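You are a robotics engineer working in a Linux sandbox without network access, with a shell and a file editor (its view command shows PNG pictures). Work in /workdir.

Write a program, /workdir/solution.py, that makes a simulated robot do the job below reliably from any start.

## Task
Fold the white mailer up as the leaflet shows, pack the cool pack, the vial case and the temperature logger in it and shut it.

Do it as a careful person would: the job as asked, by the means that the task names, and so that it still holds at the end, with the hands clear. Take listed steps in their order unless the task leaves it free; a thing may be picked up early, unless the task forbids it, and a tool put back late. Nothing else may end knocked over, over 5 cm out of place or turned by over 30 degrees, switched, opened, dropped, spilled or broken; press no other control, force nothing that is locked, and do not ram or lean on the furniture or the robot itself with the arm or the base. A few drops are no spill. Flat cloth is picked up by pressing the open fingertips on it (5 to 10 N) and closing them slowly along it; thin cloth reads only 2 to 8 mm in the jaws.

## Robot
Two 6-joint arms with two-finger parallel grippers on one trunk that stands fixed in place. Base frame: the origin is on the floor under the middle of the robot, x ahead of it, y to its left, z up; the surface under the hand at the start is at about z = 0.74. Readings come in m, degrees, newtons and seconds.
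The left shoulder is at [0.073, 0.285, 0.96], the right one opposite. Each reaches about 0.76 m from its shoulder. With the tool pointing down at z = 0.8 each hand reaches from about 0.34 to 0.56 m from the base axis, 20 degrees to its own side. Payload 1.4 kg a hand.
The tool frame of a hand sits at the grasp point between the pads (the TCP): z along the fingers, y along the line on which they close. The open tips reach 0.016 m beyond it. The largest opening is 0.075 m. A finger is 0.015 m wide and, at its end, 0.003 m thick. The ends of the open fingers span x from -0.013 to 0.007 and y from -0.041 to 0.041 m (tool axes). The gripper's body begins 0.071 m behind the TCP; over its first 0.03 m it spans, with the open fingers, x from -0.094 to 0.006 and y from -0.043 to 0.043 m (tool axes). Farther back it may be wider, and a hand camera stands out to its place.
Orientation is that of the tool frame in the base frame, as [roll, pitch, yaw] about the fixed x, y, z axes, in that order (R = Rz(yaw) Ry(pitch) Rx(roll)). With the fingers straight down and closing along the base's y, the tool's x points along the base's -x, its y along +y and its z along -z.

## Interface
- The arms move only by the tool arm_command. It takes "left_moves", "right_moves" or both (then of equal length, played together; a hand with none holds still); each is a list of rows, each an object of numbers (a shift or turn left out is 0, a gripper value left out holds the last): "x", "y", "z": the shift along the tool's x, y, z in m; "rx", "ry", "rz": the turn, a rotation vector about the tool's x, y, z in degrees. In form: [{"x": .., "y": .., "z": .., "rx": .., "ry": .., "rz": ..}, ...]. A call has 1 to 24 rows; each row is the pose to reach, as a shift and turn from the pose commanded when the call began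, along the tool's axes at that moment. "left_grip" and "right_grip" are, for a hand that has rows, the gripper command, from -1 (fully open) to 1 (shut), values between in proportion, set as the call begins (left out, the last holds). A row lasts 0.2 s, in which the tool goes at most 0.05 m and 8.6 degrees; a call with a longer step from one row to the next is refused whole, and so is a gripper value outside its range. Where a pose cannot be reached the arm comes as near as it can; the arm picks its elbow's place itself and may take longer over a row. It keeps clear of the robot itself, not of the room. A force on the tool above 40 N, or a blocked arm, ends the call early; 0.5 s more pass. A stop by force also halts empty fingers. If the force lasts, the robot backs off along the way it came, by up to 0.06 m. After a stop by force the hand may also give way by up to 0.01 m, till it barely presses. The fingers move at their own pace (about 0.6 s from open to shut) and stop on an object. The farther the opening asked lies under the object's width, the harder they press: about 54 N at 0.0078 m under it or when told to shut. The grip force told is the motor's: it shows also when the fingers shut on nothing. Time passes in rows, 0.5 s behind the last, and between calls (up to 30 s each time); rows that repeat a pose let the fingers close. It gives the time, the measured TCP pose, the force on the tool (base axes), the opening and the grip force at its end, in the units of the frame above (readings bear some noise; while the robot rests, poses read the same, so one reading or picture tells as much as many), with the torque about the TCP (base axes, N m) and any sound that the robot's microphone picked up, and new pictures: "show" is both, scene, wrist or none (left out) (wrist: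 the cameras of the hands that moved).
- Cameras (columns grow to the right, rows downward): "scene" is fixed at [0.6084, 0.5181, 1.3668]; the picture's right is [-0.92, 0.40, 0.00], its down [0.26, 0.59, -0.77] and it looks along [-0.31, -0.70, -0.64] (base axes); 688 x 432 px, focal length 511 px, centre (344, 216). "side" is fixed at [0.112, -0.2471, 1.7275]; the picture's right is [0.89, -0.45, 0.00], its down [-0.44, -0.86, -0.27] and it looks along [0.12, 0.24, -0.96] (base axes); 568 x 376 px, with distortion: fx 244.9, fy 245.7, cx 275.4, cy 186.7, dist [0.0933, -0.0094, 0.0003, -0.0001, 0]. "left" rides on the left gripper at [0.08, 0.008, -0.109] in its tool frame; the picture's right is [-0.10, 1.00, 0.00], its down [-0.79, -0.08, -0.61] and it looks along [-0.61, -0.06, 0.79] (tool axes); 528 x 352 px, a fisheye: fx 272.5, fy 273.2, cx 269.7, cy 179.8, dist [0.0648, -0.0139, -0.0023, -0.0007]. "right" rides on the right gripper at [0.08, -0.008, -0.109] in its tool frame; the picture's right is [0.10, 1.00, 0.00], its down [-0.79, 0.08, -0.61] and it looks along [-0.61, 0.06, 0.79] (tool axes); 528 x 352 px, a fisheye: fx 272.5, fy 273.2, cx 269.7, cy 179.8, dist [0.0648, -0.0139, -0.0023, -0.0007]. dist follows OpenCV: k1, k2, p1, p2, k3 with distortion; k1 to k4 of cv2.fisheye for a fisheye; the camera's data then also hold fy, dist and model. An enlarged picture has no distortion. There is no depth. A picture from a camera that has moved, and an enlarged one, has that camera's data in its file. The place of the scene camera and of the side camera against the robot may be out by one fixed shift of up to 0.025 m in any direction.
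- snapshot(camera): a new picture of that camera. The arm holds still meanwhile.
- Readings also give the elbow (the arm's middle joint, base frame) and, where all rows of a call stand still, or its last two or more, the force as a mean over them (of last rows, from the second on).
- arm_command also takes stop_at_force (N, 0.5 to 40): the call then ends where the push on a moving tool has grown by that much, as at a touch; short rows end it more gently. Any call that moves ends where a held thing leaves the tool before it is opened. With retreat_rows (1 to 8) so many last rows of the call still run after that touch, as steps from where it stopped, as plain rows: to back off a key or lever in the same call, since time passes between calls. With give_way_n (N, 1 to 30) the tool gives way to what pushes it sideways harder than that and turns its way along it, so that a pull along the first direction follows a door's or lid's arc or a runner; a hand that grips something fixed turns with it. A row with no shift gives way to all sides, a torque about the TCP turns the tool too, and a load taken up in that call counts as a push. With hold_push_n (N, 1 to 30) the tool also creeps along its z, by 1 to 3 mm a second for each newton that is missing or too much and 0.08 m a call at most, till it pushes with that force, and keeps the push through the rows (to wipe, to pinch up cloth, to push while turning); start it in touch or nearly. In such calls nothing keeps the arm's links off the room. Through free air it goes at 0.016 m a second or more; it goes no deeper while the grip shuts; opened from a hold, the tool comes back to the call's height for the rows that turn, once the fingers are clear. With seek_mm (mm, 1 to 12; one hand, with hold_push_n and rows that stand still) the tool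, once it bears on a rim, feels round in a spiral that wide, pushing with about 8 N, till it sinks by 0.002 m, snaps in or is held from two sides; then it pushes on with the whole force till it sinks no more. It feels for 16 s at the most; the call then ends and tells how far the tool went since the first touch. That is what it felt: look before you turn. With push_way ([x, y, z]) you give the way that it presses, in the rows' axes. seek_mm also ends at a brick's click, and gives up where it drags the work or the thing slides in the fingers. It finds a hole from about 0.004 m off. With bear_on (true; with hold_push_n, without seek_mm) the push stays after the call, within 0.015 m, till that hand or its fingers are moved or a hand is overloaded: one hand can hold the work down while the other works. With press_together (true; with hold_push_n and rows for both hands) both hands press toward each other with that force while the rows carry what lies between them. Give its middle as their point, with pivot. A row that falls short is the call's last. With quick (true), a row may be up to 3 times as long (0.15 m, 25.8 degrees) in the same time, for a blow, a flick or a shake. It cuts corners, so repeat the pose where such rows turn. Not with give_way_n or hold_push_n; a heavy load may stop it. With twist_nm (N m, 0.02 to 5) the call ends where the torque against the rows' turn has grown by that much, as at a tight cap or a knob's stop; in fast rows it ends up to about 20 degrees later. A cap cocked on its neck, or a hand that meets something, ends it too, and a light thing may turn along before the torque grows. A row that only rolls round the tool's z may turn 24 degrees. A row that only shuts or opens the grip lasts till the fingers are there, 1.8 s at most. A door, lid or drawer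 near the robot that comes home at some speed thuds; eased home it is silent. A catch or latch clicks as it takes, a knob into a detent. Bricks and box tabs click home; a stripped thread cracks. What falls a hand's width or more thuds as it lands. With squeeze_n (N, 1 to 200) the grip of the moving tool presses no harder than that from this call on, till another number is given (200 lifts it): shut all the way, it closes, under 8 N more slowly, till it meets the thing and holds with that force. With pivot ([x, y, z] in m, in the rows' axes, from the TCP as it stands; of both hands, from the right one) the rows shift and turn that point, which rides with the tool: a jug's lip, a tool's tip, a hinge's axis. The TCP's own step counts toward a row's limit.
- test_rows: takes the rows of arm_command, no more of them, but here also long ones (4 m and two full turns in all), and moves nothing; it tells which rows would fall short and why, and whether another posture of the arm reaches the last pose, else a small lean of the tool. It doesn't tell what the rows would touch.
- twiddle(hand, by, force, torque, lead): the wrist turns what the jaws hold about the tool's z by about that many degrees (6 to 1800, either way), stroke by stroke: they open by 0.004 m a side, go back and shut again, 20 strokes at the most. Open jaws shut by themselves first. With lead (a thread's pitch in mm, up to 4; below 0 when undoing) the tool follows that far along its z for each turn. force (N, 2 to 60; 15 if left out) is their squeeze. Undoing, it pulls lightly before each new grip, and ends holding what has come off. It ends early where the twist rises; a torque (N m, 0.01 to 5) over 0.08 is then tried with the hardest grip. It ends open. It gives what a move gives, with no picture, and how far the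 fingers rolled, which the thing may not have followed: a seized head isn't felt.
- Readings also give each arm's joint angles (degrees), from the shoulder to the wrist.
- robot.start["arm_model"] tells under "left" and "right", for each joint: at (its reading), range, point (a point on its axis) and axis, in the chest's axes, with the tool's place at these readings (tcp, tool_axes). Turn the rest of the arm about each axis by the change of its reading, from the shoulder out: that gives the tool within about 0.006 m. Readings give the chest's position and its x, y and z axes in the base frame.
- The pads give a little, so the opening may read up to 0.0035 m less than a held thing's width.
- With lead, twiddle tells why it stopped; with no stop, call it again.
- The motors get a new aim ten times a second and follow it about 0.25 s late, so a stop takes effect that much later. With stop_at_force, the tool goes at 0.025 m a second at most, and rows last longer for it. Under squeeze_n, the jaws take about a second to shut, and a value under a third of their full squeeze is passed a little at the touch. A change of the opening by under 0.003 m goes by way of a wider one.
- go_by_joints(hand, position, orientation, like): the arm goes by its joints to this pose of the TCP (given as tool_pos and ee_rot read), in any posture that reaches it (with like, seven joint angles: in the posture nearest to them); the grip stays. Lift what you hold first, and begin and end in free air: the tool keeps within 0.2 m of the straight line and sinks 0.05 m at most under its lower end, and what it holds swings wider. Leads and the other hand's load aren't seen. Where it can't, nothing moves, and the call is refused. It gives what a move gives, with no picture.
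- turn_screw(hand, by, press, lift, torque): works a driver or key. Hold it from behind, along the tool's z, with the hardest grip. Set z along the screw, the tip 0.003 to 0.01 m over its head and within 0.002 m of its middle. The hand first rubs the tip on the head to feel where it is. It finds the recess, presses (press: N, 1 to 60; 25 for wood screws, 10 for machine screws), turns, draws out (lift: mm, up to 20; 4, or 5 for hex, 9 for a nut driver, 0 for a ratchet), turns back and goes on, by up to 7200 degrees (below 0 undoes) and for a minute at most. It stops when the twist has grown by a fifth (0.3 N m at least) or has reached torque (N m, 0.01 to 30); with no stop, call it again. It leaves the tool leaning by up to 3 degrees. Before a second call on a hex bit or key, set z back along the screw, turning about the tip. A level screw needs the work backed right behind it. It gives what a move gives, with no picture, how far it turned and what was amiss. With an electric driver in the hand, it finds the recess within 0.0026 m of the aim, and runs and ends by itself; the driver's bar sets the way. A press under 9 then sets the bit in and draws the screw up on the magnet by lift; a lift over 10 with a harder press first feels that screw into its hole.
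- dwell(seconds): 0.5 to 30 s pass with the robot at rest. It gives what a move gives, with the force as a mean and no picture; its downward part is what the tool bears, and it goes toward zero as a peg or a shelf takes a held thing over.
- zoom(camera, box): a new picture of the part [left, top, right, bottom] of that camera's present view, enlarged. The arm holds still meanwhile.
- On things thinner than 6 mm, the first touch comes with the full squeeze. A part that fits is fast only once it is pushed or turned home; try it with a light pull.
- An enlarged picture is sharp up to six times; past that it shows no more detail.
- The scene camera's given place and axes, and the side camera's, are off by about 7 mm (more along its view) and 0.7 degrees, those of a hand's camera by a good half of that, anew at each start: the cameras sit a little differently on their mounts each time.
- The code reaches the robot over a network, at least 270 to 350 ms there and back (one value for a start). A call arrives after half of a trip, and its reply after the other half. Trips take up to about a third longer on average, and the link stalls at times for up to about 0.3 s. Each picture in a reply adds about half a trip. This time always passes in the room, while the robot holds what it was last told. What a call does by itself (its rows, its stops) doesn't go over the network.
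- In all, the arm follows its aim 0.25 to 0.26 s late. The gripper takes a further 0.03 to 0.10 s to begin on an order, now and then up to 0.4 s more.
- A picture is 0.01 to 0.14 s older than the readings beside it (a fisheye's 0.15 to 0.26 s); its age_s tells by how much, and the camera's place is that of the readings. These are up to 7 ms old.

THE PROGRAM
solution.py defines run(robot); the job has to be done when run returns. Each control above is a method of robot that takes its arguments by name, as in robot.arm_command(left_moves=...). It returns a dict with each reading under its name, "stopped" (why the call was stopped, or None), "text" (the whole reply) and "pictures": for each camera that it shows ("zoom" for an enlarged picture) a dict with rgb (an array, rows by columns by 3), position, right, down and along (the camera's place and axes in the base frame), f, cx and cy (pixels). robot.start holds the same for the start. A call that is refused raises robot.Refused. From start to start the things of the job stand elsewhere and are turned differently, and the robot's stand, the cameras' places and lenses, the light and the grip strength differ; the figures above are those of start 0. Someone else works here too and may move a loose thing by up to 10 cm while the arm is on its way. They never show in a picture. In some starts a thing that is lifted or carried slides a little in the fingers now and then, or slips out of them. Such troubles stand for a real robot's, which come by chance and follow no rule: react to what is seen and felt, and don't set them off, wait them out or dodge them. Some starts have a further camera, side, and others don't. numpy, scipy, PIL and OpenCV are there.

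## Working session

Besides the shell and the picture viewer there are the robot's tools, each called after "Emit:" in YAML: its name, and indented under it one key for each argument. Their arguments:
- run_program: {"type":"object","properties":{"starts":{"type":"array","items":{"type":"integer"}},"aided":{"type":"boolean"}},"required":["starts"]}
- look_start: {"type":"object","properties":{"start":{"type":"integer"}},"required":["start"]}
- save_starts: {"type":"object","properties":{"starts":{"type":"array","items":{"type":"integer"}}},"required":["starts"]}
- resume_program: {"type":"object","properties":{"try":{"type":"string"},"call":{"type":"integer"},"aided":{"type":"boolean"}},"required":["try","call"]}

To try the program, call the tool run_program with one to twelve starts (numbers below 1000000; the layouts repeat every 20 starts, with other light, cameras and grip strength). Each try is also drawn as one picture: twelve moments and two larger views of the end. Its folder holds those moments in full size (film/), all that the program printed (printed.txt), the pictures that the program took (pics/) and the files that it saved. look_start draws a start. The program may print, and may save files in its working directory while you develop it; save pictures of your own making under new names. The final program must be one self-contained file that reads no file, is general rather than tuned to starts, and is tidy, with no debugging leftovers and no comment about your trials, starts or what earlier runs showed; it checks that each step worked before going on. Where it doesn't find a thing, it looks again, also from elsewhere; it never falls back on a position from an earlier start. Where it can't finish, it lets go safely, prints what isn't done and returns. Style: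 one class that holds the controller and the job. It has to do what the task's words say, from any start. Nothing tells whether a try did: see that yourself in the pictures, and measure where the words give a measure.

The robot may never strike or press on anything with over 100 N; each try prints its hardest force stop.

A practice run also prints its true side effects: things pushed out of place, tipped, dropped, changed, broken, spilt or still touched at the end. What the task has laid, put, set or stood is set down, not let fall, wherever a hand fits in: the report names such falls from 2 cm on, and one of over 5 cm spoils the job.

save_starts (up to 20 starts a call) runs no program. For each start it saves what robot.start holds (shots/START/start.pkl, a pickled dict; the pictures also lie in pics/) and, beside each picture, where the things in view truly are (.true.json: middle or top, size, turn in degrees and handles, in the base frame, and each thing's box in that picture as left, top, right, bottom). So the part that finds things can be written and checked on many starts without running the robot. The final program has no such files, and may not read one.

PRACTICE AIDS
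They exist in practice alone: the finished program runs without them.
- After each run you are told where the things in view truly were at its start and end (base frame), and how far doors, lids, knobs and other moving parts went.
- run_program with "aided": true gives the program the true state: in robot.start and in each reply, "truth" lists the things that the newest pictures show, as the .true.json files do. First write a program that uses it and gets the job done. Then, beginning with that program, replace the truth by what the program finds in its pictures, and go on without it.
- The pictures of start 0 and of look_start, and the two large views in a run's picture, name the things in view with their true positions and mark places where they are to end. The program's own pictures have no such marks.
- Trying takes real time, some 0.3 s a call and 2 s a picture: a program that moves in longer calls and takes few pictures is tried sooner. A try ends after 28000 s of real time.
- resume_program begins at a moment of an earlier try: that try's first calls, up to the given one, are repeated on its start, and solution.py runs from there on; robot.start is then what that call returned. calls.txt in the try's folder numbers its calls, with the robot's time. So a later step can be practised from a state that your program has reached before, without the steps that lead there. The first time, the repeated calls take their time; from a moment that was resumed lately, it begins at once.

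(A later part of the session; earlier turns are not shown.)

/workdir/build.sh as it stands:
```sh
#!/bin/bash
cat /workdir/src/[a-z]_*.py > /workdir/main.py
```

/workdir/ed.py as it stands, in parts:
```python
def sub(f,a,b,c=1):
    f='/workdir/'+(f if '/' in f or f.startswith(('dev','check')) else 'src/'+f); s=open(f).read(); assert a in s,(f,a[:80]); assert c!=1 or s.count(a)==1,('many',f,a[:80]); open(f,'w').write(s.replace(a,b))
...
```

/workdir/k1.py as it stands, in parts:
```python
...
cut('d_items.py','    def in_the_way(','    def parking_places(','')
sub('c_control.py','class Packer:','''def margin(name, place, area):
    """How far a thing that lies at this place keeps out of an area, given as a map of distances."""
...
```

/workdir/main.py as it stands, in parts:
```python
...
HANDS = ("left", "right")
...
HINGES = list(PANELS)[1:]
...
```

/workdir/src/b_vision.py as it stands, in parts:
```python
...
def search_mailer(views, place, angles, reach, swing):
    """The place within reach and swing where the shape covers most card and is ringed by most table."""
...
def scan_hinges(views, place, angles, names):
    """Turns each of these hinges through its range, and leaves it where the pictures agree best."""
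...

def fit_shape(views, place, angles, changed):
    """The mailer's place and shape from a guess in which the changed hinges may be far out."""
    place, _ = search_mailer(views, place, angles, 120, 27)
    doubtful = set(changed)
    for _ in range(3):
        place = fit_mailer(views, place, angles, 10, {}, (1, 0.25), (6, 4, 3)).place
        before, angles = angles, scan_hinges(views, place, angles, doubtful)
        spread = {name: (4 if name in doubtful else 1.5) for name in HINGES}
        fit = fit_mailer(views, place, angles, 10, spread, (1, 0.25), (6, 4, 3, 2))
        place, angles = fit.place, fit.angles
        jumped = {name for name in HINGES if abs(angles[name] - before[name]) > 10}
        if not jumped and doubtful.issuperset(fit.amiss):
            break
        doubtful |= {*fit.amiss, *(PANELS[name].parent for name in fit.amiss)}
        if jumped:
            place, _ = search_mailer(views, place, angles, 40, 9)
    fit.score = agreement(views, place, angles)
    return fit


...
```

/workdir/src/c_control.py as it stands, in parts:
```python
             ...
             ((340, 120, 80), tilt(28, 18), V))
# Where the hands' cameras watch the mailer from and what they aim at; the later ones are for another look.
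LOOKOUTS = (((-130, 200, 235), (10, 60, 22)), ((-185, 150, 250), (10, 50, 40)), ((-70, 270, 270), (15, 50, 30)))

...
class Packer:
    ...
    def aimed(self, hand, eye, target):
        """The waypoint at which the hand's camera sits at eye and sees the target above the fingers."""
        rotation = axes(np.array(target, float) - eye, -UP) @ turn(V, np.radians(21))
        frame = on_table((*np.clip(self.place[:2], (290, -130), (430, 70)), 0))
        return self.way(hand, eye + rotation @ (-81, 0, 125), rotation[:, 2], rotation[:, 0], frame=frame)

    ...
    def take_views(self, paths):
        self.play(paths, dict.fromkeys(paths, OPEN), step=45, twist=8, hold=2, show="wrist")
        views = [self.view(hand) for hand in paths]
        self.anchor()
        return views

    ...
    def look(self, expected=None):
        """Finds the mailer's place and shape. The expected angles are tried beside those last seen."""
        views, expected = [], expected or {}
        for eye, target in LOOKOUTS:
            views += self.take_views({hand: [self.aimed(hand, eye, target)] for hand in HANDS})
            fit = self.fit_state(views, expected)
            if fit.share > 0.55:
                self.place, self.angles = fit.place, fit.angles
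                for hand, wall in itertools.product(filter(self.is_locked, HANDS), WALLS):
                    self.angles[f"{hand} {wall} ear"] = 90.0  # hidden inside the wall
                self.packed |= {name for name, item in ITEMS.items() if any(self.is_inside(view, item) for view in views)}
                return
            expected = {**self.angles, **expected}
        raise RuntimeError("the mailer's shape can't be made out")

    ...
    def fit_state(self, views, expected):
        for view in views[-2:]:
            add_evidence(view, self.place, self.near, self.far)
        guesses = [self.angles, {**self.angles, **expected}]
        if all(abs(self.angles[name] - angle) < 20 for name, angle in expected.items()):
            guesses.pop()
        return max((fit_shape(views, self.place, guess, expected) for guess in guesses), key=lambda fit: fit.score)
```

```bash
cd /workdir; cat src/e_folds.py
```

```text
    # ------------------------------------------------------------ holding the mailer and pushing its flaps

    def bear(self, hand, way, width, over=55):
        """Comes down gently on a waypoint and takes up its push."""
        self.move(hand, self.shifted(hand, over * UP, way), width=width, squeeze_n=200)
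        self.settle(hand, self.shifted(hand, 10 * UP, way))
        self.move(hand, self.shifted(hand, 0 * UP, way), step=7)
        self.move(hand, way, step=15, hold=1)

    def hold_flat(self, hand, u, v, width, out, force=20.0, front=0, over=55, forward=0, x=V):
        """Presses with the fingertips on card that lies on the table."""
        way = self.way(hand, (u, v, 1 + 6.5 * sin(out)), tilt(front, out), x, -force * UP)
        self.bear(hand, way._replace(point=way.point + forward * np.sign(-way.pose[0, 1]) * V), width, over)

    def gripping(self, hand, u, w, width, front, force=0.0):
        """The waypoint at which the jaws stand astride what is upright on the hand's side."""
        return self.straddling(hand, (90 - width / 2, w), 0, width, (0, -force), front=front, u=u)

    def right_wall(self, hand, wall):
        """Takes a leaning wall by its ear and sets it upright."""
        sign, lean = (1, 51) if wall == "back" else (-1, 18)

        def on_ear(angle, width, force=0.0, over=0.0):
            u, w = (51.5, 1.5) + 22 * ray(angle) + 28 * ray(angle + 90)
            return self.gripping(hand, sign * u, w + over, width, lean + sign * (angle - 90), force)

        start = self.angles[wall]
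        self.move(hand, on_ear(start, 36, over=60), on_ear(start, 36), width=36, hold=1)
        self.move(hand, on_ear(start, 3), width=0, squeeze_n=12, hold=4)
        self.move(hand, on_ear(start, 3, 3), on_ear(94, 3, 7), step=10, hold=1)
        self.move(hand, on_ear(90, 3))
        self.move(hand, on_ear(90, 3), width=36, squeeze_n=200, hold=2)
        self.move(hand, on_ear(90, 36, over=50))

    def hold(self, hand):
        """Holds the mailer by the base, by both ears of this side, or by its finished wall."""
        if min(self.angles[f"{hand} {wall} ear"] for wall in WALLS) < EAR_ANGLE:
            self.move(hand, self.way(hand, (-30, 150, 150), tilt(18, 30), V), width=0)
            self.hold_flat(hand, 18, 36, 0, 30, 16, front=18, over=95)
            return
        locked = self.is_locked(hand)
        for wall in WALLS:
            if self.angles[wall] < 85 and not locked:
                self.right_wall(hand, wall)
        u, w, thickness, lean = (-10, 38, 9.6, 30) if locked else (3, 12, 3, 28)
        self.move(hand, self.gripping(hand, u, 105, 40, lean), width=40)
        self.move(hand, self.gripping(hand, u, w, 40, lean), hold=1)
        self.move(hand, self.gripping(hand, u, w, thickness, lean), width=0, squeeze_n=30, hold=4)
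        self.move(hand, self.gripping(hand, u, w, thickness, lean, 14), hold=1)

    def let_go(self, hand):
        if not self.arms[hand].way.force.any():
            return
        self.move(hand, self.shifted(hand, 0 * UP))
        if self.opening(hand) > 1.5:
            self.move(hand, self.arms[hand].way, width=40, hold=2, squeeze_n=200)
        self.retire(hand, 100)

    def holding(self, action, hand):
        """One hand acts while the other holds the mailer."""
        self.move(hand, self.home(hand), width=0)
        self.hold(OTHER[hand])
        action(hand)
        self.let_go(OTHER[hand])

    def retire(self, hand, height=0):
        self.move(hand, *self.lifting(hand, height), self.home(hand))

    def pry(self, hand, crease, outward, length, x, squeeze, roll, pitch=0):
        """Lifts the edge of a flap that lies flat.

        One finger holds the card inside the crease, the other is shut on the cut edge, and the hand rolls
        about the first.
        """
        def stance(inset, angle, force=0.0, outer=0.0, width=OPEN):
            z = (outward * sin(angle) - UP * cos(angle)) * cos(pitch) - x * sin(pitch)
            spot = np.array([*crease, 3 + 6.5 * sin(pitch)]) + (length - inset) * outward
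            way = self.way(hand, spot, z, x, -force * UP, finger=-outward, width=width)
            return way._replace(point=way.point * [1, 1 - 2 * outer, 1])  # the outer finger's share of the push

        level = -2.3  # the outer fingertip lies on the table, lower than the inner one by the card's thickness
        self.move(OTHER[hand], self.home(OTHER[hand]))
        outer, harder = PRY_VARIANTS[self.attempt % len(PRY_VARIANTS)]
        self.bear(hand, stance(OPEN - 4, level, PRY_PUSH, outer), OPEN, 42)
        self.move(hand, stance(OPEN - 5, level, PRY_PUSH, outer, OPEN - 2), width=0, squeeze_n=squeeze + harder, hold=3)
        width = max(self.opening(hand), 60)
        self.move(hand, *(stance(width, angle, PRY_PUSH, -0.09, width)
                          for angle in np.linspace(level, roll, int(np.ceil((roll - level) / 8.2)) + 1)[1:]),
                  step=50, twist=8.5)
        self.move(hand, stance(width, roll, PRY_PUSH / 2, 0, width), stance(width, roll / 2, 3, 0, width),
                  width=OPEN, squeeze_n=200)
        self.move(hand, self.shifted(hand, 42 * UP, stance(OPEN - 4, 0)))

    def pushing(self, hand, fold, angle, force=0.0, gap=0.0, radius=None):
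        """The waypoint at which the shut fingers bear on a flap that stands at this angle."""
        planned, front, out, _, dig, _ = course(fold, angle)
        radius = planned if radius is None else radius
        along, normal = heading(fold, angle), heading(fold, angle + 90)
        fingers = FINGERS @ axes(tilt(front, out), fold.x).T
        touching = ((fingers @ along <= max(fold.length - radius, 1)) & (fingers[:, 2] <= fold.top - fold.crease[2]))
        tip = fold.crease + radius * along - (1.5 + gap + (fingers[touching] @ normal).max()) * normal
        tip[2] = max(tip[2], -fingers[:, 2].min())
        return self.way(hand, tip, tilt(front, out), fold.x, force * normal - (force > 0) * dig * along)

    def push_round(self, hand, fold, angle, goal, waypoint=None):
        """Pushes a flap round to an angle, harder wherever it lags behind the fingers' path."""
        waypoint = waypoint or self.pushing
        force, slipped = fold.force, 0.0
        for _ in range(25):
            aim = min(angle + course(fold, angle)[5], goal)
            way = waypoint(hand, fold, aim, force, radius=course(fold, aim)[0] + slipped)
            self.move(hand, way, step=12, hold=1)
            planned, reached = (complex(*(np.array([fold.flat, fold.raised]) @ (tip - fold.crease)))
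                                for tip in (self.tip(hand, way.pose), self.tip(hand)))
            lag = np.angle(planned / reached)
            angle = aim - np.degrees(lag)
            limit = course(fold, angle)[3]
            if angle > goal - fold.slack or (aim == goal and force >= limit):
                return
            behind = lag * abs(reached) / max(self.softness(hand, heading(fold, angle + 90)), 1.2)
            force = float(np.clip(force + (1.8 if angle > goal - 25 else 0.8) * behind, 0.5, limit))
            slipped += abs(reached) - abs(planned)
            slipped -= np.clip(slipped, -fold.slip, fold.slip)

    def ease_back(self, hand, fold, *angles):
        self.move(hand, *(self.pushing(hand, fold, angle) for angle in angles))

    # ------------------------------------------------------------ the front and back walls and their ears

    def pry_wing(self):
        self.pry("right", (170, 82.3), V, 50.2, -U, 9, 22, pitch=22)

    def pry_front(self):
        self.pry("right", (-51.5, 30), -U, 59, V, 11, 22)

    def pry_side(self, hand):
        self.pry(hand, (-25, 159), V, 57.5, -U, 10, 38)

    def raise_lid(self):
        """Shovels one finger in under the pried wing and swings lid and back wall up."""
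        def shovel(angle, v, over=0.0, lift=0.0, push=0.0):
            along, normal = heading(BACK_WALL, angle), heading(BACK_WALL, angle + 90)
            slant = turn(UP, np.radians(np.interp(angle, [15, 60], [14, 0])))  # spares reach and room at the back
            return self.way("right", 51.5 * U + 118 * along + over * normal + v * V, slant @ tilt(0, 64),
                            slant @ -along, lift * normal - push * V, finger=-normal, width=OPEN)

        lean = np.interp(self.place[0], [250, 340], [-8, 14])  # clear of the robot's plate and the table's edge
        self.hold_flat("left", -13 + lean / 4, 60, 40, 34, front=lean)
        self.move("right", shovel(0, 150, 40), width=OPEN)
        self.settle("right", shovel(0, 142, 10))
        self.move("right", shovel(0, 140, 2.7, -1), step=8, hold=1)
        self.move("right", shovel(0, 115, 2.7, -0.5, 1.5), shovel(0, 85, 3.5, 0, 2.5), shovel(0, 66, 4, 0, 4),
                  shovel(15, 66, 0, 2, 1), step=9)
        self.move("right", *(shovel(angle, 66, 0, 2.5) for angle in (30, 45, 60, 75, 90, 104)), step=20)
        self.move("right", *(shovel(angle, 66) for angle in (90, 75, 60, 46)), shovel(46, 160))
        self.move("right", self.way("right", (60, 230, 140), tilt(0, 40), -U))
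        self.move("left", *self.lifting("left", 60))

    def fold_front(self):
        start = max(8, self.angles["front"] - 20)
        entry = self.pushing("right", FRONT_WALL, start, radius=69)
        self.move("right", self.shifted("right", 40 * UP, entry), width=0)
        self.hold_flat("left", 27, 45, 28, 42, 26, forward=10)
        self.move("right", entry, step=12, hold=1)
        self.move("right", self.pushing("right", FRONT_WALL, start, 0.3), step=10, hold=1)
        self.push_round("right", FRONT_WALL, start, 160)
        self.ease_back("right", FRONT_WALL, 145, 130, 110, 90, 70)
        self.move("right", self.way("right", (-100, 80, 110), tilt(33, 18), V), self.home("right"))
        self.move("left", *self.lifting("left", 70))

    def fold_back(self):
        start = np.clip(self.angles["back"] - 17, 25, 65)
        entry = self.pushing("right", BACK_WALL, start)
        aside = self.way("right", (51.5 + 100 * cos(start), 165, 100 * sin(start) - 6), tilt(14, 48), -U)
        self.move("left", self.way("left", (-40, 190, 120), tilt(0, 20), -U))
        self.hold_flat("left", -10, 148, OPEN, 28, 18, x=-V)
        self.move("right", self.way("right", (60, 220, 130), tilt(10, 40), -U), aside, entry, width=0)
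        self.push_round("right", BACK_WALL, start + 4, 161)
        self.ease_back("right", BACK_WALL, 145, 130, 110, 90, 70)
        self.move("right", self.shifted("right", -135 * self.box[:3, 1]), self.way("right", (20, 230, 130), tilt(0, 45), -U))
        self.move("left", *self.lifting("left", 40), self.way("left", (-40, 200, 130), tilt(0, 20), -U))

    def fold_ears(self, hand):
        """Folds both ears of one side in, far enough for them to spring back along the base's edge."""
        back, front = (self.angles[f"{hand} {wall} ear"] for wall in WALLS)
        if back < 35:
            start = min(back, -20) - 12
            entry = self.pushing(hand, BACK_EAR_START, start, gap=8)
            aside = self.shifted(hand, SIDE[hand] * 55 * self.box[:3, 1] + 12 * UP, entry)
            self.move(hand, self.way(hand, (40, 210, 100), tilt(0, 50), BACK_EAR_START.x), aside, entry)
            self.push_round(hand, BACK_EAR_START, start + 20, 102)
            self.ease_back(hand, BACK_EAR_START, 80, 55, 30)
            self.move(hand, self.way(hand, (25, 175, 45), tilt(10, 50), BACK_EAR_START.x))
        if back < EAR_ANGLE:
            self.move(hand, self.way(hand, (15, 200, 60), tilt(22, 45), V), self.way(hand, (45, 155, 28), tilt(22, 45), V),
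                      self.pushing(hand, BACK_EAR, 15, gap=3))
            self.push_round(hand, BACK_EAR, 40, 170)
            self.ease_back(hand, BACK_EAR, 140, 115, 90, 70)
            self.move(hand, *self.lifting(hand, 55))
        if front < EAR_ANGLE:
            entry = self.pushing(hand, FRONT_EAR, min(front - 22, 20), gap=5)
            self.move(hand, self.shifted(hand, 70 * UP, entry), entry)
            self.push_round(hand, FRONT_EAR, min(front - 7, 35), 168)
            self.ease_back(hand, FRONT_EAR, 140, 115, 90, 70)
        self.retire(hand, 65)

    # ------------------------------------------------------------ the side walls

    def straddling(self, hand, spot, out, width, force=(0, 0), front=40, u=18):
        """The waypoint at which the jaws open across a side wall, with the inner finger's pad at (v, w)."""
        z = np.array([sin(front), -sin(out) * cos(front), -cos(out) * cos(front)])
        tip = np.array(spot) + 6 * sin(front) * ray(90 - out)
        return self.way(hand, (u, *tip), z, -U, (0, *force), finger=-V, width=width)

    def raise_side(self, hand):
        """Shovels the shut fingers in under a side, raises it and opens the jaws on the way."""
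        def raising(angle, radius, out, width, force, front, u):
            return self.straddling(hand, (93.4, 1.5) + radius * ray(angle), out, width, force * ray(angle + 90), front, u)

        height = np.clip(30 * sin(self.side_angle(hand)), 4.5, 8)  # midway between the table and the lifted edge
        self.move(hand, self.straddling(hand, (236, 60), 50, 0, front=12, u=0))
        self.settle(hand, self.straddling(hand, (230, height), 58, 0, front=12, u=0), UP, 1.5)
        self.move(hand, self.shifted(hand, -24 * SIDE[hand] * self.box[:3, 1]), step=12)
        self.move(hand, raising(12, 108, 58, 0, 1, 12, 0), raising(30, 102, 52, 0, 1, 24, 5),
                  raising(40, 100, 46, 0, 1, 30, 10), step=20)
        self.move(hand, raising(55, 94, 44, 64, 1, 36, 10), width=64, hold=2)
        self.move(hand, raising(65, 80, 42, 64, 1, 40, 14), raising(78, 72, 42, 64, 1, 40, 18), step=20)
        self.settle(hand, raising(90, 74, 42, 64, 2, 40, 18), UP, 2.5)

    def right_side(self, hand):
        """Cages the upper edge of a half-rolled side that has sprung back, and sets it upright."""
        def caging(angle, force=0.0):
            out = np.interp(angle, [50, 90], [50, 38])
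            pad = (93.4, 1.5) + 48 * ray(angle) + 1.5 * ray(angle - 90)
            return self.straddling(hand, pad - 36 * ray(-out), out, 36, force * ray(angle + 90),
                                   np.interp(angle, [50, 90], [28, 40]))

        angles = np.linspace(min(self.angles[hand + " wall"], 80) - 8, 92, 4)
        first = caging(angles[0])
        self.move(hand, self.shifted(hand, -50 * first.pose[:3, 2], first), width=36)
        self.move(hand, first, *(caging(angle, 2) for angle in angles[1:]), step=14, hold=1)

    def fold_side(self, hand):
        """Raises a side wall, rolls its inner wall over the ears and works the tab into its slot."""
        if self.side_angle(hand) - self.angles[hand + " wall"] < 55:
            self.raise_side(hand)
            rolling = ROLLING
        else:
            self.right_side(hand)
            rolling = ROLLING[3:]
        for top, radius, out, force, drag in rolling:
            along, normal, width = ray(110 + top), ray(200 + top), self.arms[hand].width
            spot = WALL_TOP + 6.6 * ray(90 + top) + radius * along - 1.5 * normal
            self.move(hand, self.straddling(hand, spot, out, width, force * normal + drag * along), step=12, hold=1)
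        for angle, radius, out, width, force in ((205, 38, 24, 50, 2.5), (215, 40, 16, 44, 2.5), (230, 44, 6, 40, 2)):
            normal = ray(angle + 90)
            spot = (WALL_TOP + 6.6 * ray(45 + angle / 2) + radius * ray(angle)
                    - (1.5 + 3 * max(0, sin(angle + out))) * normal)
            self.move(hand, self.straddling(hand, spot, out, width, force * normal - (3, 0)),
                      width=width, step=12, hold=1, squeeze_n=25)
        self.move(hand, self.straddling(hand, (73, 18), 0, 22, (-1, 0)), self.straddling(hand, (85.3, 20), 7, 9.6),
                  width=0, step=20, hold=4)
        self.move(hand, self.straddling(hand, (85.3, 19), 0, 9.6), step=12, hold=2)
        self.let_go(OTHER[hand])
        for out, force in ((-8, 4), (-15, 6), (-21, 9)):
            self.move(hand, self.straddling(hand, (85.3, 19), out, 9.6, (0, -force)), step=12, hold=2)
            if "click" in str(self.reply.get("heard")):
                break
        self.move(hand, self.straddling(hand, (85.3, 19), 0, 9.6), step=12, hold=1)
        self.move(hand, self.arms[hand].way, width=max(35, self.opening(hand) + 20), hold=2, squeeze_n=200)
        self.retire(hand, 70)

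    # ------------------------------------------------------------ packing

    def pack(self, name):
        if name not in self.items:
            self.seek_item(name)
        hand = self.hand_for(name)
        grasp = self.pick(hand, name, packing_grasps(name))
        if grasp is None:
            self.park(name, distances([apply(self.box, grid([-100, 130], [-160, 160], [0]))]))
            return
        v, roll = SLOTS[name]

        def over(u, height, roll):
            return (self.box @ pose((u, v, 3 + height + grasp.width / 2 * abs(sin(roll))), turn(U, np.radians(roll)))
                    @ on_table((0, 0, grasp.yaw)) @ pose(-TABLE * UP) @ grasp.tool)

        self.move(hand, self.shifted(hand, 60 * UP), self.way(hand, (-25, 200, 90), tilt(PACKING_LEAN), -U),
                  *(Way(tool, NO_PUSH, FINGERTIP) for tool in (over(-15, 85, 0), over(-4, 70, roll))), step=25)
        self.settle(hand, Way(over(0, 30, roll), NO_PUSH, FINGERTIP))
        self.set_down(over(1, 0, roll), grasp.width + 8, 85 * UP - 12 * self.box[:3, 0])
        del self.items[name]

    # ------------------------------------------------------------ the lid

    def fold_wing(self, hand):
        """Pushes a wing round with the front finger and pinches it flat against the upright lid."""
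        def pad(forward, v, width, force=NO_PUSH):
            return self.way(hand, wing.crease + forward * wing.raised + v * V, (sin(10), -sin(68), -cos(68)), -UP,
                            force, finger=-U, width=width)

        def waypoint(_, fold, angle, force, radius):
            lean = np.interp(angle, [70, 115], [6, 0])  # the lid gives way until the wing is upright
            v, forward = radius * ray(angle) - np.interp(angle, [0, 90], [4.5, 1.5]) * ray(angle + 90)
            return pad(lean + forward, v, 50, force * heading(fold, angle + 90))

        wing = WING._replace(crease=np.insert(lid_point(89 + self.angles["lid"], 89, 48), 1, 82.3))
        outside = self.way(hand, (20, 200, 170), (0.2, -1, -0.8), V - UP)
        self.move(hand, outside, pad(-30, 100, 50), pad(-30, 39, 50), width=50)
        self.push_round(hand, wing, 0, 120, waypoint)
        self.move(hand, pad(30, -28, 42, -2 * V), pad(8, -38, 11), width=11, step=8, hold=3)
        self.move(hand, pad(8, -38, 11), width=60, hold=2)
        self.move(hand, pad(50, -5, 60), pad(50, 100, 60), outside, self.home(hand))

    def fold_tuck(self, hand):
        """Clamps the tuck flap from the side and rolls it forward over the lid's edge."""
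        def clamp(angle, back=0.0, off=0.0):
            along = np.insert(ray(86 + angle), 1, 0)
            z = -unit(V + along)
            return self.way(hand, np.insert(lid_point(86 - back, 86), 1, 36) + 24 * along - off * z, z, V)

        # The lid is leant back at the end, since the wrist can't roll farther.
        rolled = {angle: clamp(angle, 22 * max(0, angle - 45) / 35) for angle in (15, 30, 45, 52, 60, 75, 80)}
        back = 86 - self.angles["back"] - self.angles["lid"]
        start = self.angles["tuck"] - back
        self.move(hand, self.way(hand, (0, 220, 220), (0.3, -1, -1), V), clamp(start, back, 60), width=60)
        self.move(hand, clamp(start, back), hold=1)
        self.move(hand, clamp(start, back), width=0, hold=4, squeeze_n=40)
        self.move(hand, *(rolled[angle] for angle in (15, 30, 45, 60, 75, 80) if angle > start), hold=1)
        self.move(hand, *(rolled[angle] for angle in (75, 60, 52)))
        self.move(hand, clamp(52, 3), width=40, hold=2, squeeze_n=200)
        self.move(hand, clamp(52, 3, 70), self.home(hand))

    def shut_lid(self, hand):
        """Swings the lid down with the tuck flap caged between the fingers, so that it goes in behind the wall."""
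        def jaws(spot, lean, width, force=(0, 0), finger=-U, v=8):
            z = (sin(lean) * cos(18), -sin(18), -cos(lean) * cos(18))
            u, w = spot + 6 * sin(18) * ray(90 + lean)
            return self.way(hand, (u, v, w), z, V, (force[0], 0, force[1]), finger=finger, width=width)

        holder = OTHER[hand]
        self.move(holder, self.way(holder, (-8, 130, 110), tilt(0, 50), V), width=50)
        self.bear(holder, self.way(holder, (-8, 85.5, 68), tilt(0, 50), V, -15 * UP), 50, 15)
        first, _ = tuck_push(self.angles["back"] + self.angles["lid"], self.angles["tuck"], 34, self.angles["back"])
        self.move(hand, jaws(np.array([-20, 215]), 10, 50, v=120), jaws(first + (4, 20), 16, 50, v=20), width=50)
        trim = np.zeros(2)
        for lid, tuck, radius, lean, width in SHUTTING:
            spot, force = tuck_push(lid, tuck, radius, np.interp(lid, [86, 95], [85, 90]), lean if width < 50 else None)
            self.move(hand, jaws(spot, lean, width, force + trim), width=width, step=12, hold=1)
            lag = self.tip(hand, self.arms[hand].way.pose) - self.tip(hand)
            trim = np.clip(trim + lag[[0, 2]] * (0.18, 0.28), -3, 3)
        for lid, lean, width, force in ((166, 0, 41, 4.5), (166, 0, 72, 4.5), (180, 5, 72, 6), (180, 5, 72, 12)):
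            spot = lid_point(lid, 90, 62) + 1.5 * ray(lid - 90)
            self.move(hand, jaws(spot, lean, width, (0, -force), finger=U), width=width, step=10, hold=1)
        self.retire(hand, 60)
        self.retire(holder, 50)
```

```bash
cd /workdir; cat ed.py; cat q10.py; python - <<'E'
from ed import *
sub('b_vision.py','< 0.997','< 0.992')
sub('b_vision.py','''def fit_shape(views, place, angles, changed):
    """The mailer's place and shape from a guess in which the changed hinges may be far out."""
    place, _ = search_mailer(views, place, angles, 120, 27)
    doubtful = set(changed)
''','''def fit_shape(views, place, angles, changed, fixed):
    """The mailer's place and shape from a guess in which the changed hinges may be far out and others are fixed."""
    place, _ = search_mailer(views, place, angles, 120, 27)
    doubtful = set(changed)
''')
sub('b_vision.py','''scan_hinges(views, place, angles, doubtful)
        spread = {name: (4 if name in doubtful else 1.5) for name in HINGES}''','''scan_hinges(views, place, angles, doubtful - fixed)
        spread = {name: (4 if name in doubtful else 1.5) for name in HINGES if name not in fixed}''')
sub('b_vision.py','''if not jumped and doubtful.issuperset(fit.amiss):''','''if not jumped and (doubtful | fixed).issuperset(fit.amiss):''')
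sub('c_control.py','''        return max((fit_shape(views, self.place, guess, expected) for guess in guesses), key=lambda fit: fit.score)''',
'''        fixed = {f"{hand} {part}" for hand in filter(self.is_locked, HANDS)
                 for part in ("front ear", "back ear", "top", "inner")}
        return max((fit_shape(views, self.place, guess, expected, fixed) for guess in guesses),
                   key=lambda fit: fit.score)''')
sub('c_control.py','''        for eye, target in LOOKOUTS:
            views += self.take_views({hand: [self.aimed(hand, eye, target)] for hand in HANDS})
            fit = self.fit_state(views, expected)
            if fit.share > 0.55:
''','''        for eye, target, share in LOOKOUTS:
            views += self.take_views({hand: [self.aimed(hand, eye, target)] for hand in HANDS})
            fit = self.fit_state(views, expected)
            if fit.share > share:
''')
sub('c_control.py','''# Where the hands' cameras watch the mailer from and what they aim at; the later ones are for another look.
LOOKOUTS = (((-130, 200, 235), (10, 60, 22)), ((-185, 150, 250), (10, 50, 40)), ((-70, 270, 270), (15, 50, 30)))''',
'''# Where the hands' cameras watch the mailer from, what they aim at, and the share of its edges that has to be found.
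LOOKOUTS = (((-130, 200, 235), (10, 60, 22), 0.45), ((-185, 150, 250), (10, 50, 40), 0.4),
            ((-70, 270, 270), (15, 50, 30), 0.3))''')
E
./build.sh; grep -n 'LOOKOUTS' *.py | grep -v '^main'; grep -E '^==|look |clear_h|Error|heard' runs/054_start15/log.txt | grep -v '^== .* \(end\|look\)' | cut -c1-260
```

```text
def sub(f,a,b,c=1):
    f='/workdir/'+(f if '/' in f or f.startswith(('dev','check')) else 'src/'+f); s=open(f).read(); assert a in s,(f,a[:80]); assert c!=1 or s.count(a)==1,('many',f,a[:80]); open(f,'w').write(s.replace(a,b))
def cut(f,a,b,new):
    """replace from the start of a up to (not including) b"""
    f='/workdir/'+(f if '/' in f or f.startswith(('dev','check')) else 'src/'+f); s=open(f).read(); i=s.index(a); j=s.index(b,i+len(a)) if b else len(s); open(f,'w').write(s[:i]+new+s[j:])
# replay fit_state on logged looks
import sys,pickle,time,numpy as np
import main; from main import *
from devwrap import AB
np.set_printoptions(precision=1,suppress=True,linewidth=200)
def looks(run):
    S=pickle.load(open(f'runs/{run}/shots.pkl','rb'))
    for i,s in enumerate(S):
        if 'expected' in s: yield s,S[i-1:i+1]
def replay(run,sel=None,near=165,far=550):
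    for s,pair in looks(run):
        if sel and s['n'] not in sel: continue
        p=Packer.__new__(Packer); p.place=s['place'].copy(); p.angles=dict(s['angles']); p.near=near; p.far=far
        views=[make_view(x['picture'],x['hand'],x['joints'],x['camera']) for x in pair]
        t=time.time(); f=p.fit_state(views,s['expected']); M=s['gauge']@on_table(s['tplace']); tp=np.r_[M[:2,3],np.degrees(np.arctan2(M[1,0],M[0,0]))]
        bad=[f"{AB[n]}={f.angles[n]:.0f}/{s['tang'].get(n,0):.0f}{'' if n in s['fresh'] else '?'}" for n in HINGES if abs(f.angles[n]-s['tang'].get(n,0))>3]
        print(run,s['n'],f.place-tp,f'sh {f.share:.2f} {time.time()-t:.0f}s',*bad,[AB.get(n,n) for n in f.amiss],flush=True)
        yield s,views,f
if __name__=='__main__':
    for r in replay(sys.argv[1],eval(sys.argv[2]) if len(sys.argv)>2 else None,290,730): pass
check.py:19:        for h in HANDS: s.move(h,s.aimed(h,*LOOKOUTS[0]))
check.py:53:    def look(s,*a,**k): s.take_views({h:[s.aimed(h,*LOOKOUTS[0])] for h in HANDS})
check.py:65:STEPS={'looks':(A6,lambda d:[d.take_views({h:[d.aimed(h,*l)] for h in HANDS}) for l in LOOKOUTS],()),'looks0':({},lambda d:[d.take_views({h:[d.aimed(h,*l)] for h in HANDS}) for l in LOOKOUTS],()),'wingpry':({},lambda d:d.pry_wing(),()),'lid':(A0,lambda d:d.raise_lid(),()),'frontpry':(A1,lambda d:d.pry_front(),()),
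380 fold_side:1567 r [24.3 60.7 29.2] e[  6.3 -23.6   6.4] F[ 0. -0. -6.] w12 g28 | Ri=100 Rt=80 dp[10.4 23.6  0.2] heard: click
  look [408.4   7.7  -0.7] err [ 1.1 -0.  -0. ] sh 0.59 17s F=90 B=86 Lfe=112/89 Lbe=108/89 Lo=91 Lt=88 Li=98/93 Rfe=83/90 Rbe=84/89? Rw=11 Ro=89 Rt=91/79 Ri=96/100 amiss ['base', 'B', 'Lbe', 'Rfe', 'Rbe']
== 384 lock_sides t=884.4 real=103
  look [395.4  -1.7   1.1] err [ 0.1 -0.  -0.1] sh 0.60 3s F=90 B=86 Lfe=90 Lbe=90 Lo=90 Lt=88 Li=98/93 Rfe=90 Rbe=90 Rw=11 Ro=90 Rt=91/80 Ri=96/100 amiss ['base', 'B', 'Lfe', 'Lbe', 'Lo', 'Rfe', 'Rbe']
  clear_hands None
  look [395.7  -2.4   1. ] err [ 0.4 -0.7 -0.2] sh 0.60 3s F=90 B=86 Lfe=90 Lbe=90 Lo=90 Lt=88 Li=98/93 Rfe=83/89 Rbe=90 Rw=11 Ro=90 Rt=91/80 Ri=96/100 amiss ['base', 'Lfe', 'Lbe', 'Rfe']
  look [395.4  -1.1   1.1] err [ 0.1  0.5 -0.1] sh 0.62 5s F=90 B=86 Lfe=111/89 Lbe=90 Lo=90 Lt=88 Li=98/93 Rfe=113/89 Rbe=90 Rw=11 Ro=90 Rt=91/80 Ri=96/100 amiss ['base', 'Rbe']
  look [395.6  -2.2   1. ] err [ 0.3 -0.5 -0.2] sh 0.61 4s F=90 B=86 Lfe=111/89 Lbe=90 Lo=90 Lt=88 Li=98/93 Rfe=112/89 Rbe=90 Rw=11 Ro=89 Rt=91/80 Ri=96/100 amiss ['base', 'B', 'Rfe']
== 446 pack_all t=1044.5 real=259
  look [396.   -2.4   0.3] err [0.1 0.2 0. ] sh 0.60 11s F=90 B=88 Lfe=112/89 Lbe=90 Lw=93 Lo=90 Lt=87 Li=98/93 Rfe=90 Rbe=90 Rw=11 Ro=90 Rt=91/81 Ri=95/98 amiss ['base', 'B', 'Rfe']
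  look [398.9   1.5   1.8] err [ 0.6  0.1 -0. ] sh 0.52 18s F=90 B=88 Lfe=90 Lbe=111/89 Lw=87 Lo=91 Lt=87 Li=98/92 Rfe=90 Rbe=90 Rw=91 Ro=90 Rt=91/81 Ri=95/98 amiss ['base', 'B', 'lid', 'Lfe', 'Lt', 'Rfe', 'Rbe', 'Rw']
  look [399.4   1.5   1.9] err [1.1 0.1 0. ] sh 0.53 52s F=90 B=88 Lfe=116/89 Lbe=110/89? Lw=87 Lo=90 Lt=87 Li=98/92 Rfe=83/89 Rbe=82/89? Rw=91 Ro=90 Rt=93/81 Ri=94/98 amiss ['base', 'B', 'lid', 'tuck', 'Lfe', 'Lbe', 'Rfe', 'Rbe', 'Rw']
  look [399.5   1.1   1.9] err [ 1.2 -0.2  0.1] sh 0.50 59s F=90 B=88 Lfe=84/89 Lbe=84/89? Lw=87 Lo=90 Lt=87 Li=98/92 Rfe=115/89 Rbe=82/89? Rw=91 Ro=90 Rt=93/81 Ri=94/98 amiss ['base', 'B', 'lid', 'Lfe', 'Lbe', 'Lo', 'Rfe', 'Rbe', 'Rw']
    raise RuntimeError("the mailer's shape can't be made out")
RuntimeError: the mailer's shape can't be made out
```

```bash
cd /workdir; sed -i 's/s.aimed(h,\*LOOKOUTS\[0\])/s.aimed(h,*LOOKOUTS[0][:2])/; s/d.aimed(h,\*l)/d.aimed(h,*l[:2])/g' check.py; python q10.py 054_start15 2>&1 | tail -12 | cut -c1-200; cat solution.py; grep '^==' runs/054_start15/log.txt | tail -8
```

```text
054_start15 384 [ 0.9 -0.  -0. ] sh 0.59 8s Lbe=108/89 Li=97/93 Rfe=84/90 Rbe=84/89? Rt=89/79 ['base', 'B', 'Lfe', 'Lbe', 'Rfe', 'Rbe']
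054_start15 390 [ 0.  -0.  -0.1] sh 0.60 2s Li=98/93 Rt=91/80 Ri=96/100 ['base', 'B', 'Lfe', 'Lbe', 'Lo', 'Rfe', 'Rbe']
054_start15 416 [ 0.5 -0.7 -0.2] sh 0.60 1s Li=98/93 Rt=91/80 Ri=96/100 ['base', 'Lfe', 'Lbe', 'Rfe']
054_start15 431 [ 0.2  0.6 -0.1] sh 0.61 2s Li=98/93 Rt=91/80 Ri=96/100 ['base', 'Lfe', 'Rfe', 'Rbe']
054_start15 446 [ 0.2 -0.6 -0.2] sh 0.60 1s Li=98/93 Rt=91/80 Ri=96/100 ['base', 'B', 'Lfe', 'Rfe']
054_start15 465 [0.2 0.2 0. ] sh 0.57 3s Li=98/93 Rt=91/81 ['base', 'B', 'Lfe', 'Rfe']
054_start15 485 [0.7 0.1 0. ] sh 0.52 5s Li=98/92 Rt=91/81 ['base', 'B', 'Lfe', 'Lbe', 'Lo', 'Lt', 'Rfe', 'Rbe', 'Rw']
054_start15 488 [1.5 0.  0.1] sh 0.53 10s Li=98/92 Rt=91/81 ['base', 'lid', 'tuck', 'Lfe', 'Lbe', 'Rfe', 'Rbe', 'Rw']
054_start15 489 [ 0.5 -0.6  0. ] sh 0.54 7s Li=98/92 Rt=91/81 ['B', 'lid', 'Lfe', 'Lbe', 'Lo', 'Rfe', 'Rbe', 'Rw', 'Ro']
import sys; sys.path.insert(0,'/workdir')
from devwrap import *
def run(robot):
    run_all(robot)
== 390 look t=914.8 real=127
== 416 look t=973.1 real=183
== 431 look t=1008.0 real=221
== 446 look t=1044.5 real=259
== 446 pack_all t=1044.5 real=259
== 446 end t=1044.5 real=259
== 465 look t=1090.3 real=323
== 489 end t=1199.0 real=546
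```

Emit:
resume_program:
  try: "054_start15"
  call: 465
  aided: true

```text
start 15: the program ran to its end; ended at 1483 s after 157 calls; force stops 0; side effects: none; picture: runs/055_start15/film.png
truly, at the start (base frame, m): white mailer middle [0.471, 0.053, 0.741], turned -63.0 degrees; cool pack middle [0.456, 0.352, 0.748], turned 37.0 degrees; white mailer inside top [0.474, 0.055, 0.743], turned -63.0 degrees; vial case middle [0.47, -0.372, 0.749], turned -80.0 degrees; temperature logger middle [0.498, -0.268, 0.748], turned 9.0 degrees; white mailer left front ear middle [0.349, 0.118, 0.741], turned to -0.0 degrees (shut 90.0, open 0.0); white mailer left outer wall middle [0.415, 0.163, 0.741], turned to -0.0 degrees (shut 90.0, open 0.0); white mailer left wall top middle [0.4, 0.192, 0.741], turned to -0.0 degrees (shut 90.0, open 0.0); white mailer left inner wall middle [0.386, 0.221, 0.741], turned to -0.0 degrees (shut 90.0, open 0.0); white mailer front wall middle [0.399, 0.017, 0.741], turned to 0.0 degrees (shut 90.0, open 0.0); white mailer left back ear middle [0.491, 0.19, 0.741], turned to 0.0 degrees (shut 90.0, open 0.0); white mailer back wall middle [0.543, 0.09, 0.741], turned to -0.0 degrees (shut 90.0, open 0.0); white mailer right front ear middle [0.45, -0.083, 0.741], turned to -0.0 degrees (shut 90.0, open 0.0); white mailer left lid wing middle [0.567, 0.218, 0.741], turned to 0.0 degrees (shut 90.0, open 0.0); white mailer right outer wall middle [0.526, -0.056, 0.741], turned to -0.0 degrees (shut 90.0, open 0.0); white mailer lid middle [0.614, 0.126, 0.741], turned to -0.0 degrees (shut 90.0, open 0.0)
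truly, at the end (base frame, m): white mailer middle [0.379, -0.016, 0.741], turned -102.0 degrees; cool pack middle [0.38, 0.026, 0.751], turned -104.0 degrees; white mailer inside top [0.383, -0.016, 0.743], turned -102.0 degrees; vial case middle [0.375, -0.024, 0.752], turned -103.0 degrees; temperature logger middle [0.364, -0.062, 0.751], turned -103.0 degrees; white mailer right lid wing middle [0.36, -0.092, 0.812], turned to 98.6 degrees (shut 90.0, open 0.0); white mailer right wall top middle [0.36, -0.104, 0.801], turned to 81.2 degrees (shut 90.0, open 0.0); white mailer left lid wing middle [0.392, 0.064, 0.812], turned to 92.6 degrees (shut 90.0, open 0.0); white mailer left wall top middle [0.397, 0.073, 0.801], turned to 85.6 degrees (shut 90.0, open 0.0); white mailer lid middle [0.388, -0.018, 0.829], turned to 53.4 degrees (shut 90.0, open 0.0); white mailer right inner wall middle [0.361, -0.1, 0.773], turned to 98.0 degrees (shut 90.0, open 0.0); white mailer right outer wall middle [0.36, -0.107, 0.771], turned to 89.6 degrees (shut 90.0, open 0.0); white mailer tuck flap middle [0.323, -0.004, 0.856], turned to 38.9 degrees (shut 90.0, open 0.0); white mailer right back ear middle [0.388, -0.11, 0.769], turned to 89.5 degrees (shut 90.0, open 0.0); white mailer left outer wall middle [0.398, 0.076, 0.771], turned to 89.5 degrees (shut 90.0, open 0.0); white mailer right front ear middle [0.332, -0.098, 0.769], turned to 89.5 degrees (shut 90.0, open 0.0)
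truly, parts that move: white mailer left front ear turns from 90 (shut) to 0 (open) degrees: -0 at the start, -0 to -0 on the way, -0 at the end; white mailer left outer wall turns from 90 (shut) to 0 (open) degrees: -0 at the start, -0 to 90.4 on the way, 89.5 at the end; white mailer left wall top turns from 90 (shut) to 0 (open) degrees: -0 at the start, -0 to 87.5 on the way, 85.6 at the end; white mailer left inner wall turns from 90 (shut) to 0 (open) degrees: -0 at the start, -0 to 94 on the way, 93.7 at the end; white mailer front wall turns from 90 (shut) to 0 (open) degrees: 0 at the start, 0 to 90.9 on the way, 90.9 at the end; white mailer left back ear turns from 90 (shut) to 0 (open) degrees: 0 at the start, 0 to 89.5 on the way, 89.5 at the end; white mailer back wall turns from 90 (shut) to 0 (open) degrees: -0 at the start, -0 to 91.3 on the way, 91.3 at the end; white mailer right front ear turns from 90 (shut) to 0 (open) degrees: -0 at the start, -0 to 90.2 on the way, 89.5 at the end
```

```bash
cd /workdir; grep -E '^==|look |clear_h|Error|heard' runs/055_start15/log.txt | grep -v '^== .* \(end\|look\)' | cut -c1-260; cat runs/055_start15/printed.txt | head -20
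```

```text
== 465 lock_sides t=1090.3 real=0
== 465 pack_all t=1090.3 real=0
  look [397.1  -0.6   0.8] err [ 0.1  0.1 -0.1] sh 0.51 9s F=90 B=88 Lfe=90 Lbe=90 Lw=87 Lo=90 Lt=87 Li=98/93 Rfe=90 Rbe=90 Rw=99 Ro=90 Rt=91/81 Ri=95/98 amiss ['base', 'B', 'lid', 'Lfe', 'Rfe', 'Rw']
  look [398.3   0.1   1.2] err [-0.  -0.2  0. ] sh 0.55 8s F=90 B=84 tuck=48 Lfe=90 Lbe=90 Lw=87 Lo=91 Lt=87 Li=98/93 Rfe=90 Rbe=90 Rw=99 Ro=90 Rt=91/81 Ri=95/98 amiss ['base', 'B', 'Lfe', 'Lt', 'Rfe', 'Rbe', 'Rw']
== 503 turn_flaps t=1183.8 real=102
  look [422.8  -4.1  -1. ] err [-0.2 -0.1 -0.1] sh 0.42 15s F=90 B=90 lid=52 tuck=45/39 Lfe=90 Lbe=90 Lw=99/89 Lo=90 Lt=87 Li=98/93 Rfe=90 Rbe=90 Rw=102/99 Ro=90 Rt=91/81 Ri=95/98 amiss ['base', 'lid', 'Lfe', 'Lw', 'Rfe', 'Rw']
  look [423.3  -3.7  -1. ] err [ 0.4  0.3 -0. ] sh 0.54 43s F=90 B=92 lid=51 tuck=39 Lfe=90 Lbe=90 Lw=90 Lo=91 Lt=87 Li=98/93 Rfe=90 Rbe=90 Rw=98 Ro=90 Rt=91/81 Ri=95/98 amiss ['base', 'B', 'lid', 'Lfe', 'Lw', 'Rfe', 'Rw']
  look [398.8   0.4  -1. ] err [ 0.1  0.  -0. ] sh 0.55 2s F=90 B=92 lid=51 tuck=39 Lfe=90 Lbe=90 Lw=90 Lo=91 Lt=87 Li=98/93 Rfe=90 Rbe=90 Rw=103/99 Ro=90 Rt=91/81 Ri=95/98 amiss ['base', 'Rfe', 'Rw']
  look [412.3  -6.5  -0.4] err [ 0.3 -0.2 -0.1] sh 0.56 7s F=90 B=92 lid=52 tuck=39 Lfe=90 Lbe=90 Lw=93 Lo=91 Lt=87 Li=98/93 Rfe=90 Rbe=90 Rw=102/99 Ro=90 Rt=91/81 Ri=95/98 amiss ['base', 'Lfe', 'Lw', 'Rfe', 'Rw']
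  look [400.9  -1.8  -1.9] err [ 0.6 -0.2 -0. ] sh 0.55 2s F=90 B=92 lid=52 tuck=40 Lfe=90 Lbe=90 Lw=93 Lo=91 Lt=87 Li=98/93 Rfe=90 Rbe=90 Rw=102/99 Ro=90 Rt=91/81 Ri=95/98 amiss ['base', 'Lw', 'Rfe', 'Rw']
  look [414.1  -7.9  -1.2] err [-0.2 -0.3  0.1] sh 0.56 7s F=90 B=92 lid=52 tuck=40 Lfe=90 Lbe=90 Lw=93 Lo=91 Lt=87 Li=98/94 Rfe=90 Rbe=90 Rw=101/99 Ro=90 Rt=91/81 Ri=95/98 amiss ['base', 'Lfe', 'Rfe', 'Rw']
  look [397.6  -1.8  -2.2] err [-0.1 -0.1  0. ] sh 0.55 2s F=91 B=92 lid=52 tuck=40 Lfe=90 Lbe=90 Lw=93 Lo=90 Lt=87 Li=98/94 Rfe=90 Rbe=90 Rw=101/99 Ro=90 Rt=91/81 Ri=95/98 amiss ['base', 'Rfe', 'Rw']
  look [360.7 -15.6 -11.6] err [-0.3 -0.3 -0.2] sh 0.56 11s F=90 B=91 lid=53 tuck=38 Lfe=90 Lbe=90 Lw=93 Lo=90 Lt=87 Li=98/94? Rfe=90 Rbe=90 Rw=103/99 Ro=89 Rt=91/81 Ri=95/98 amiss ['B', 'Lo', 'Rw', 'Ro']
    raise RuntimeError(f"gave up on {goal}")
RuntimeError: gave up on a shut lid
```

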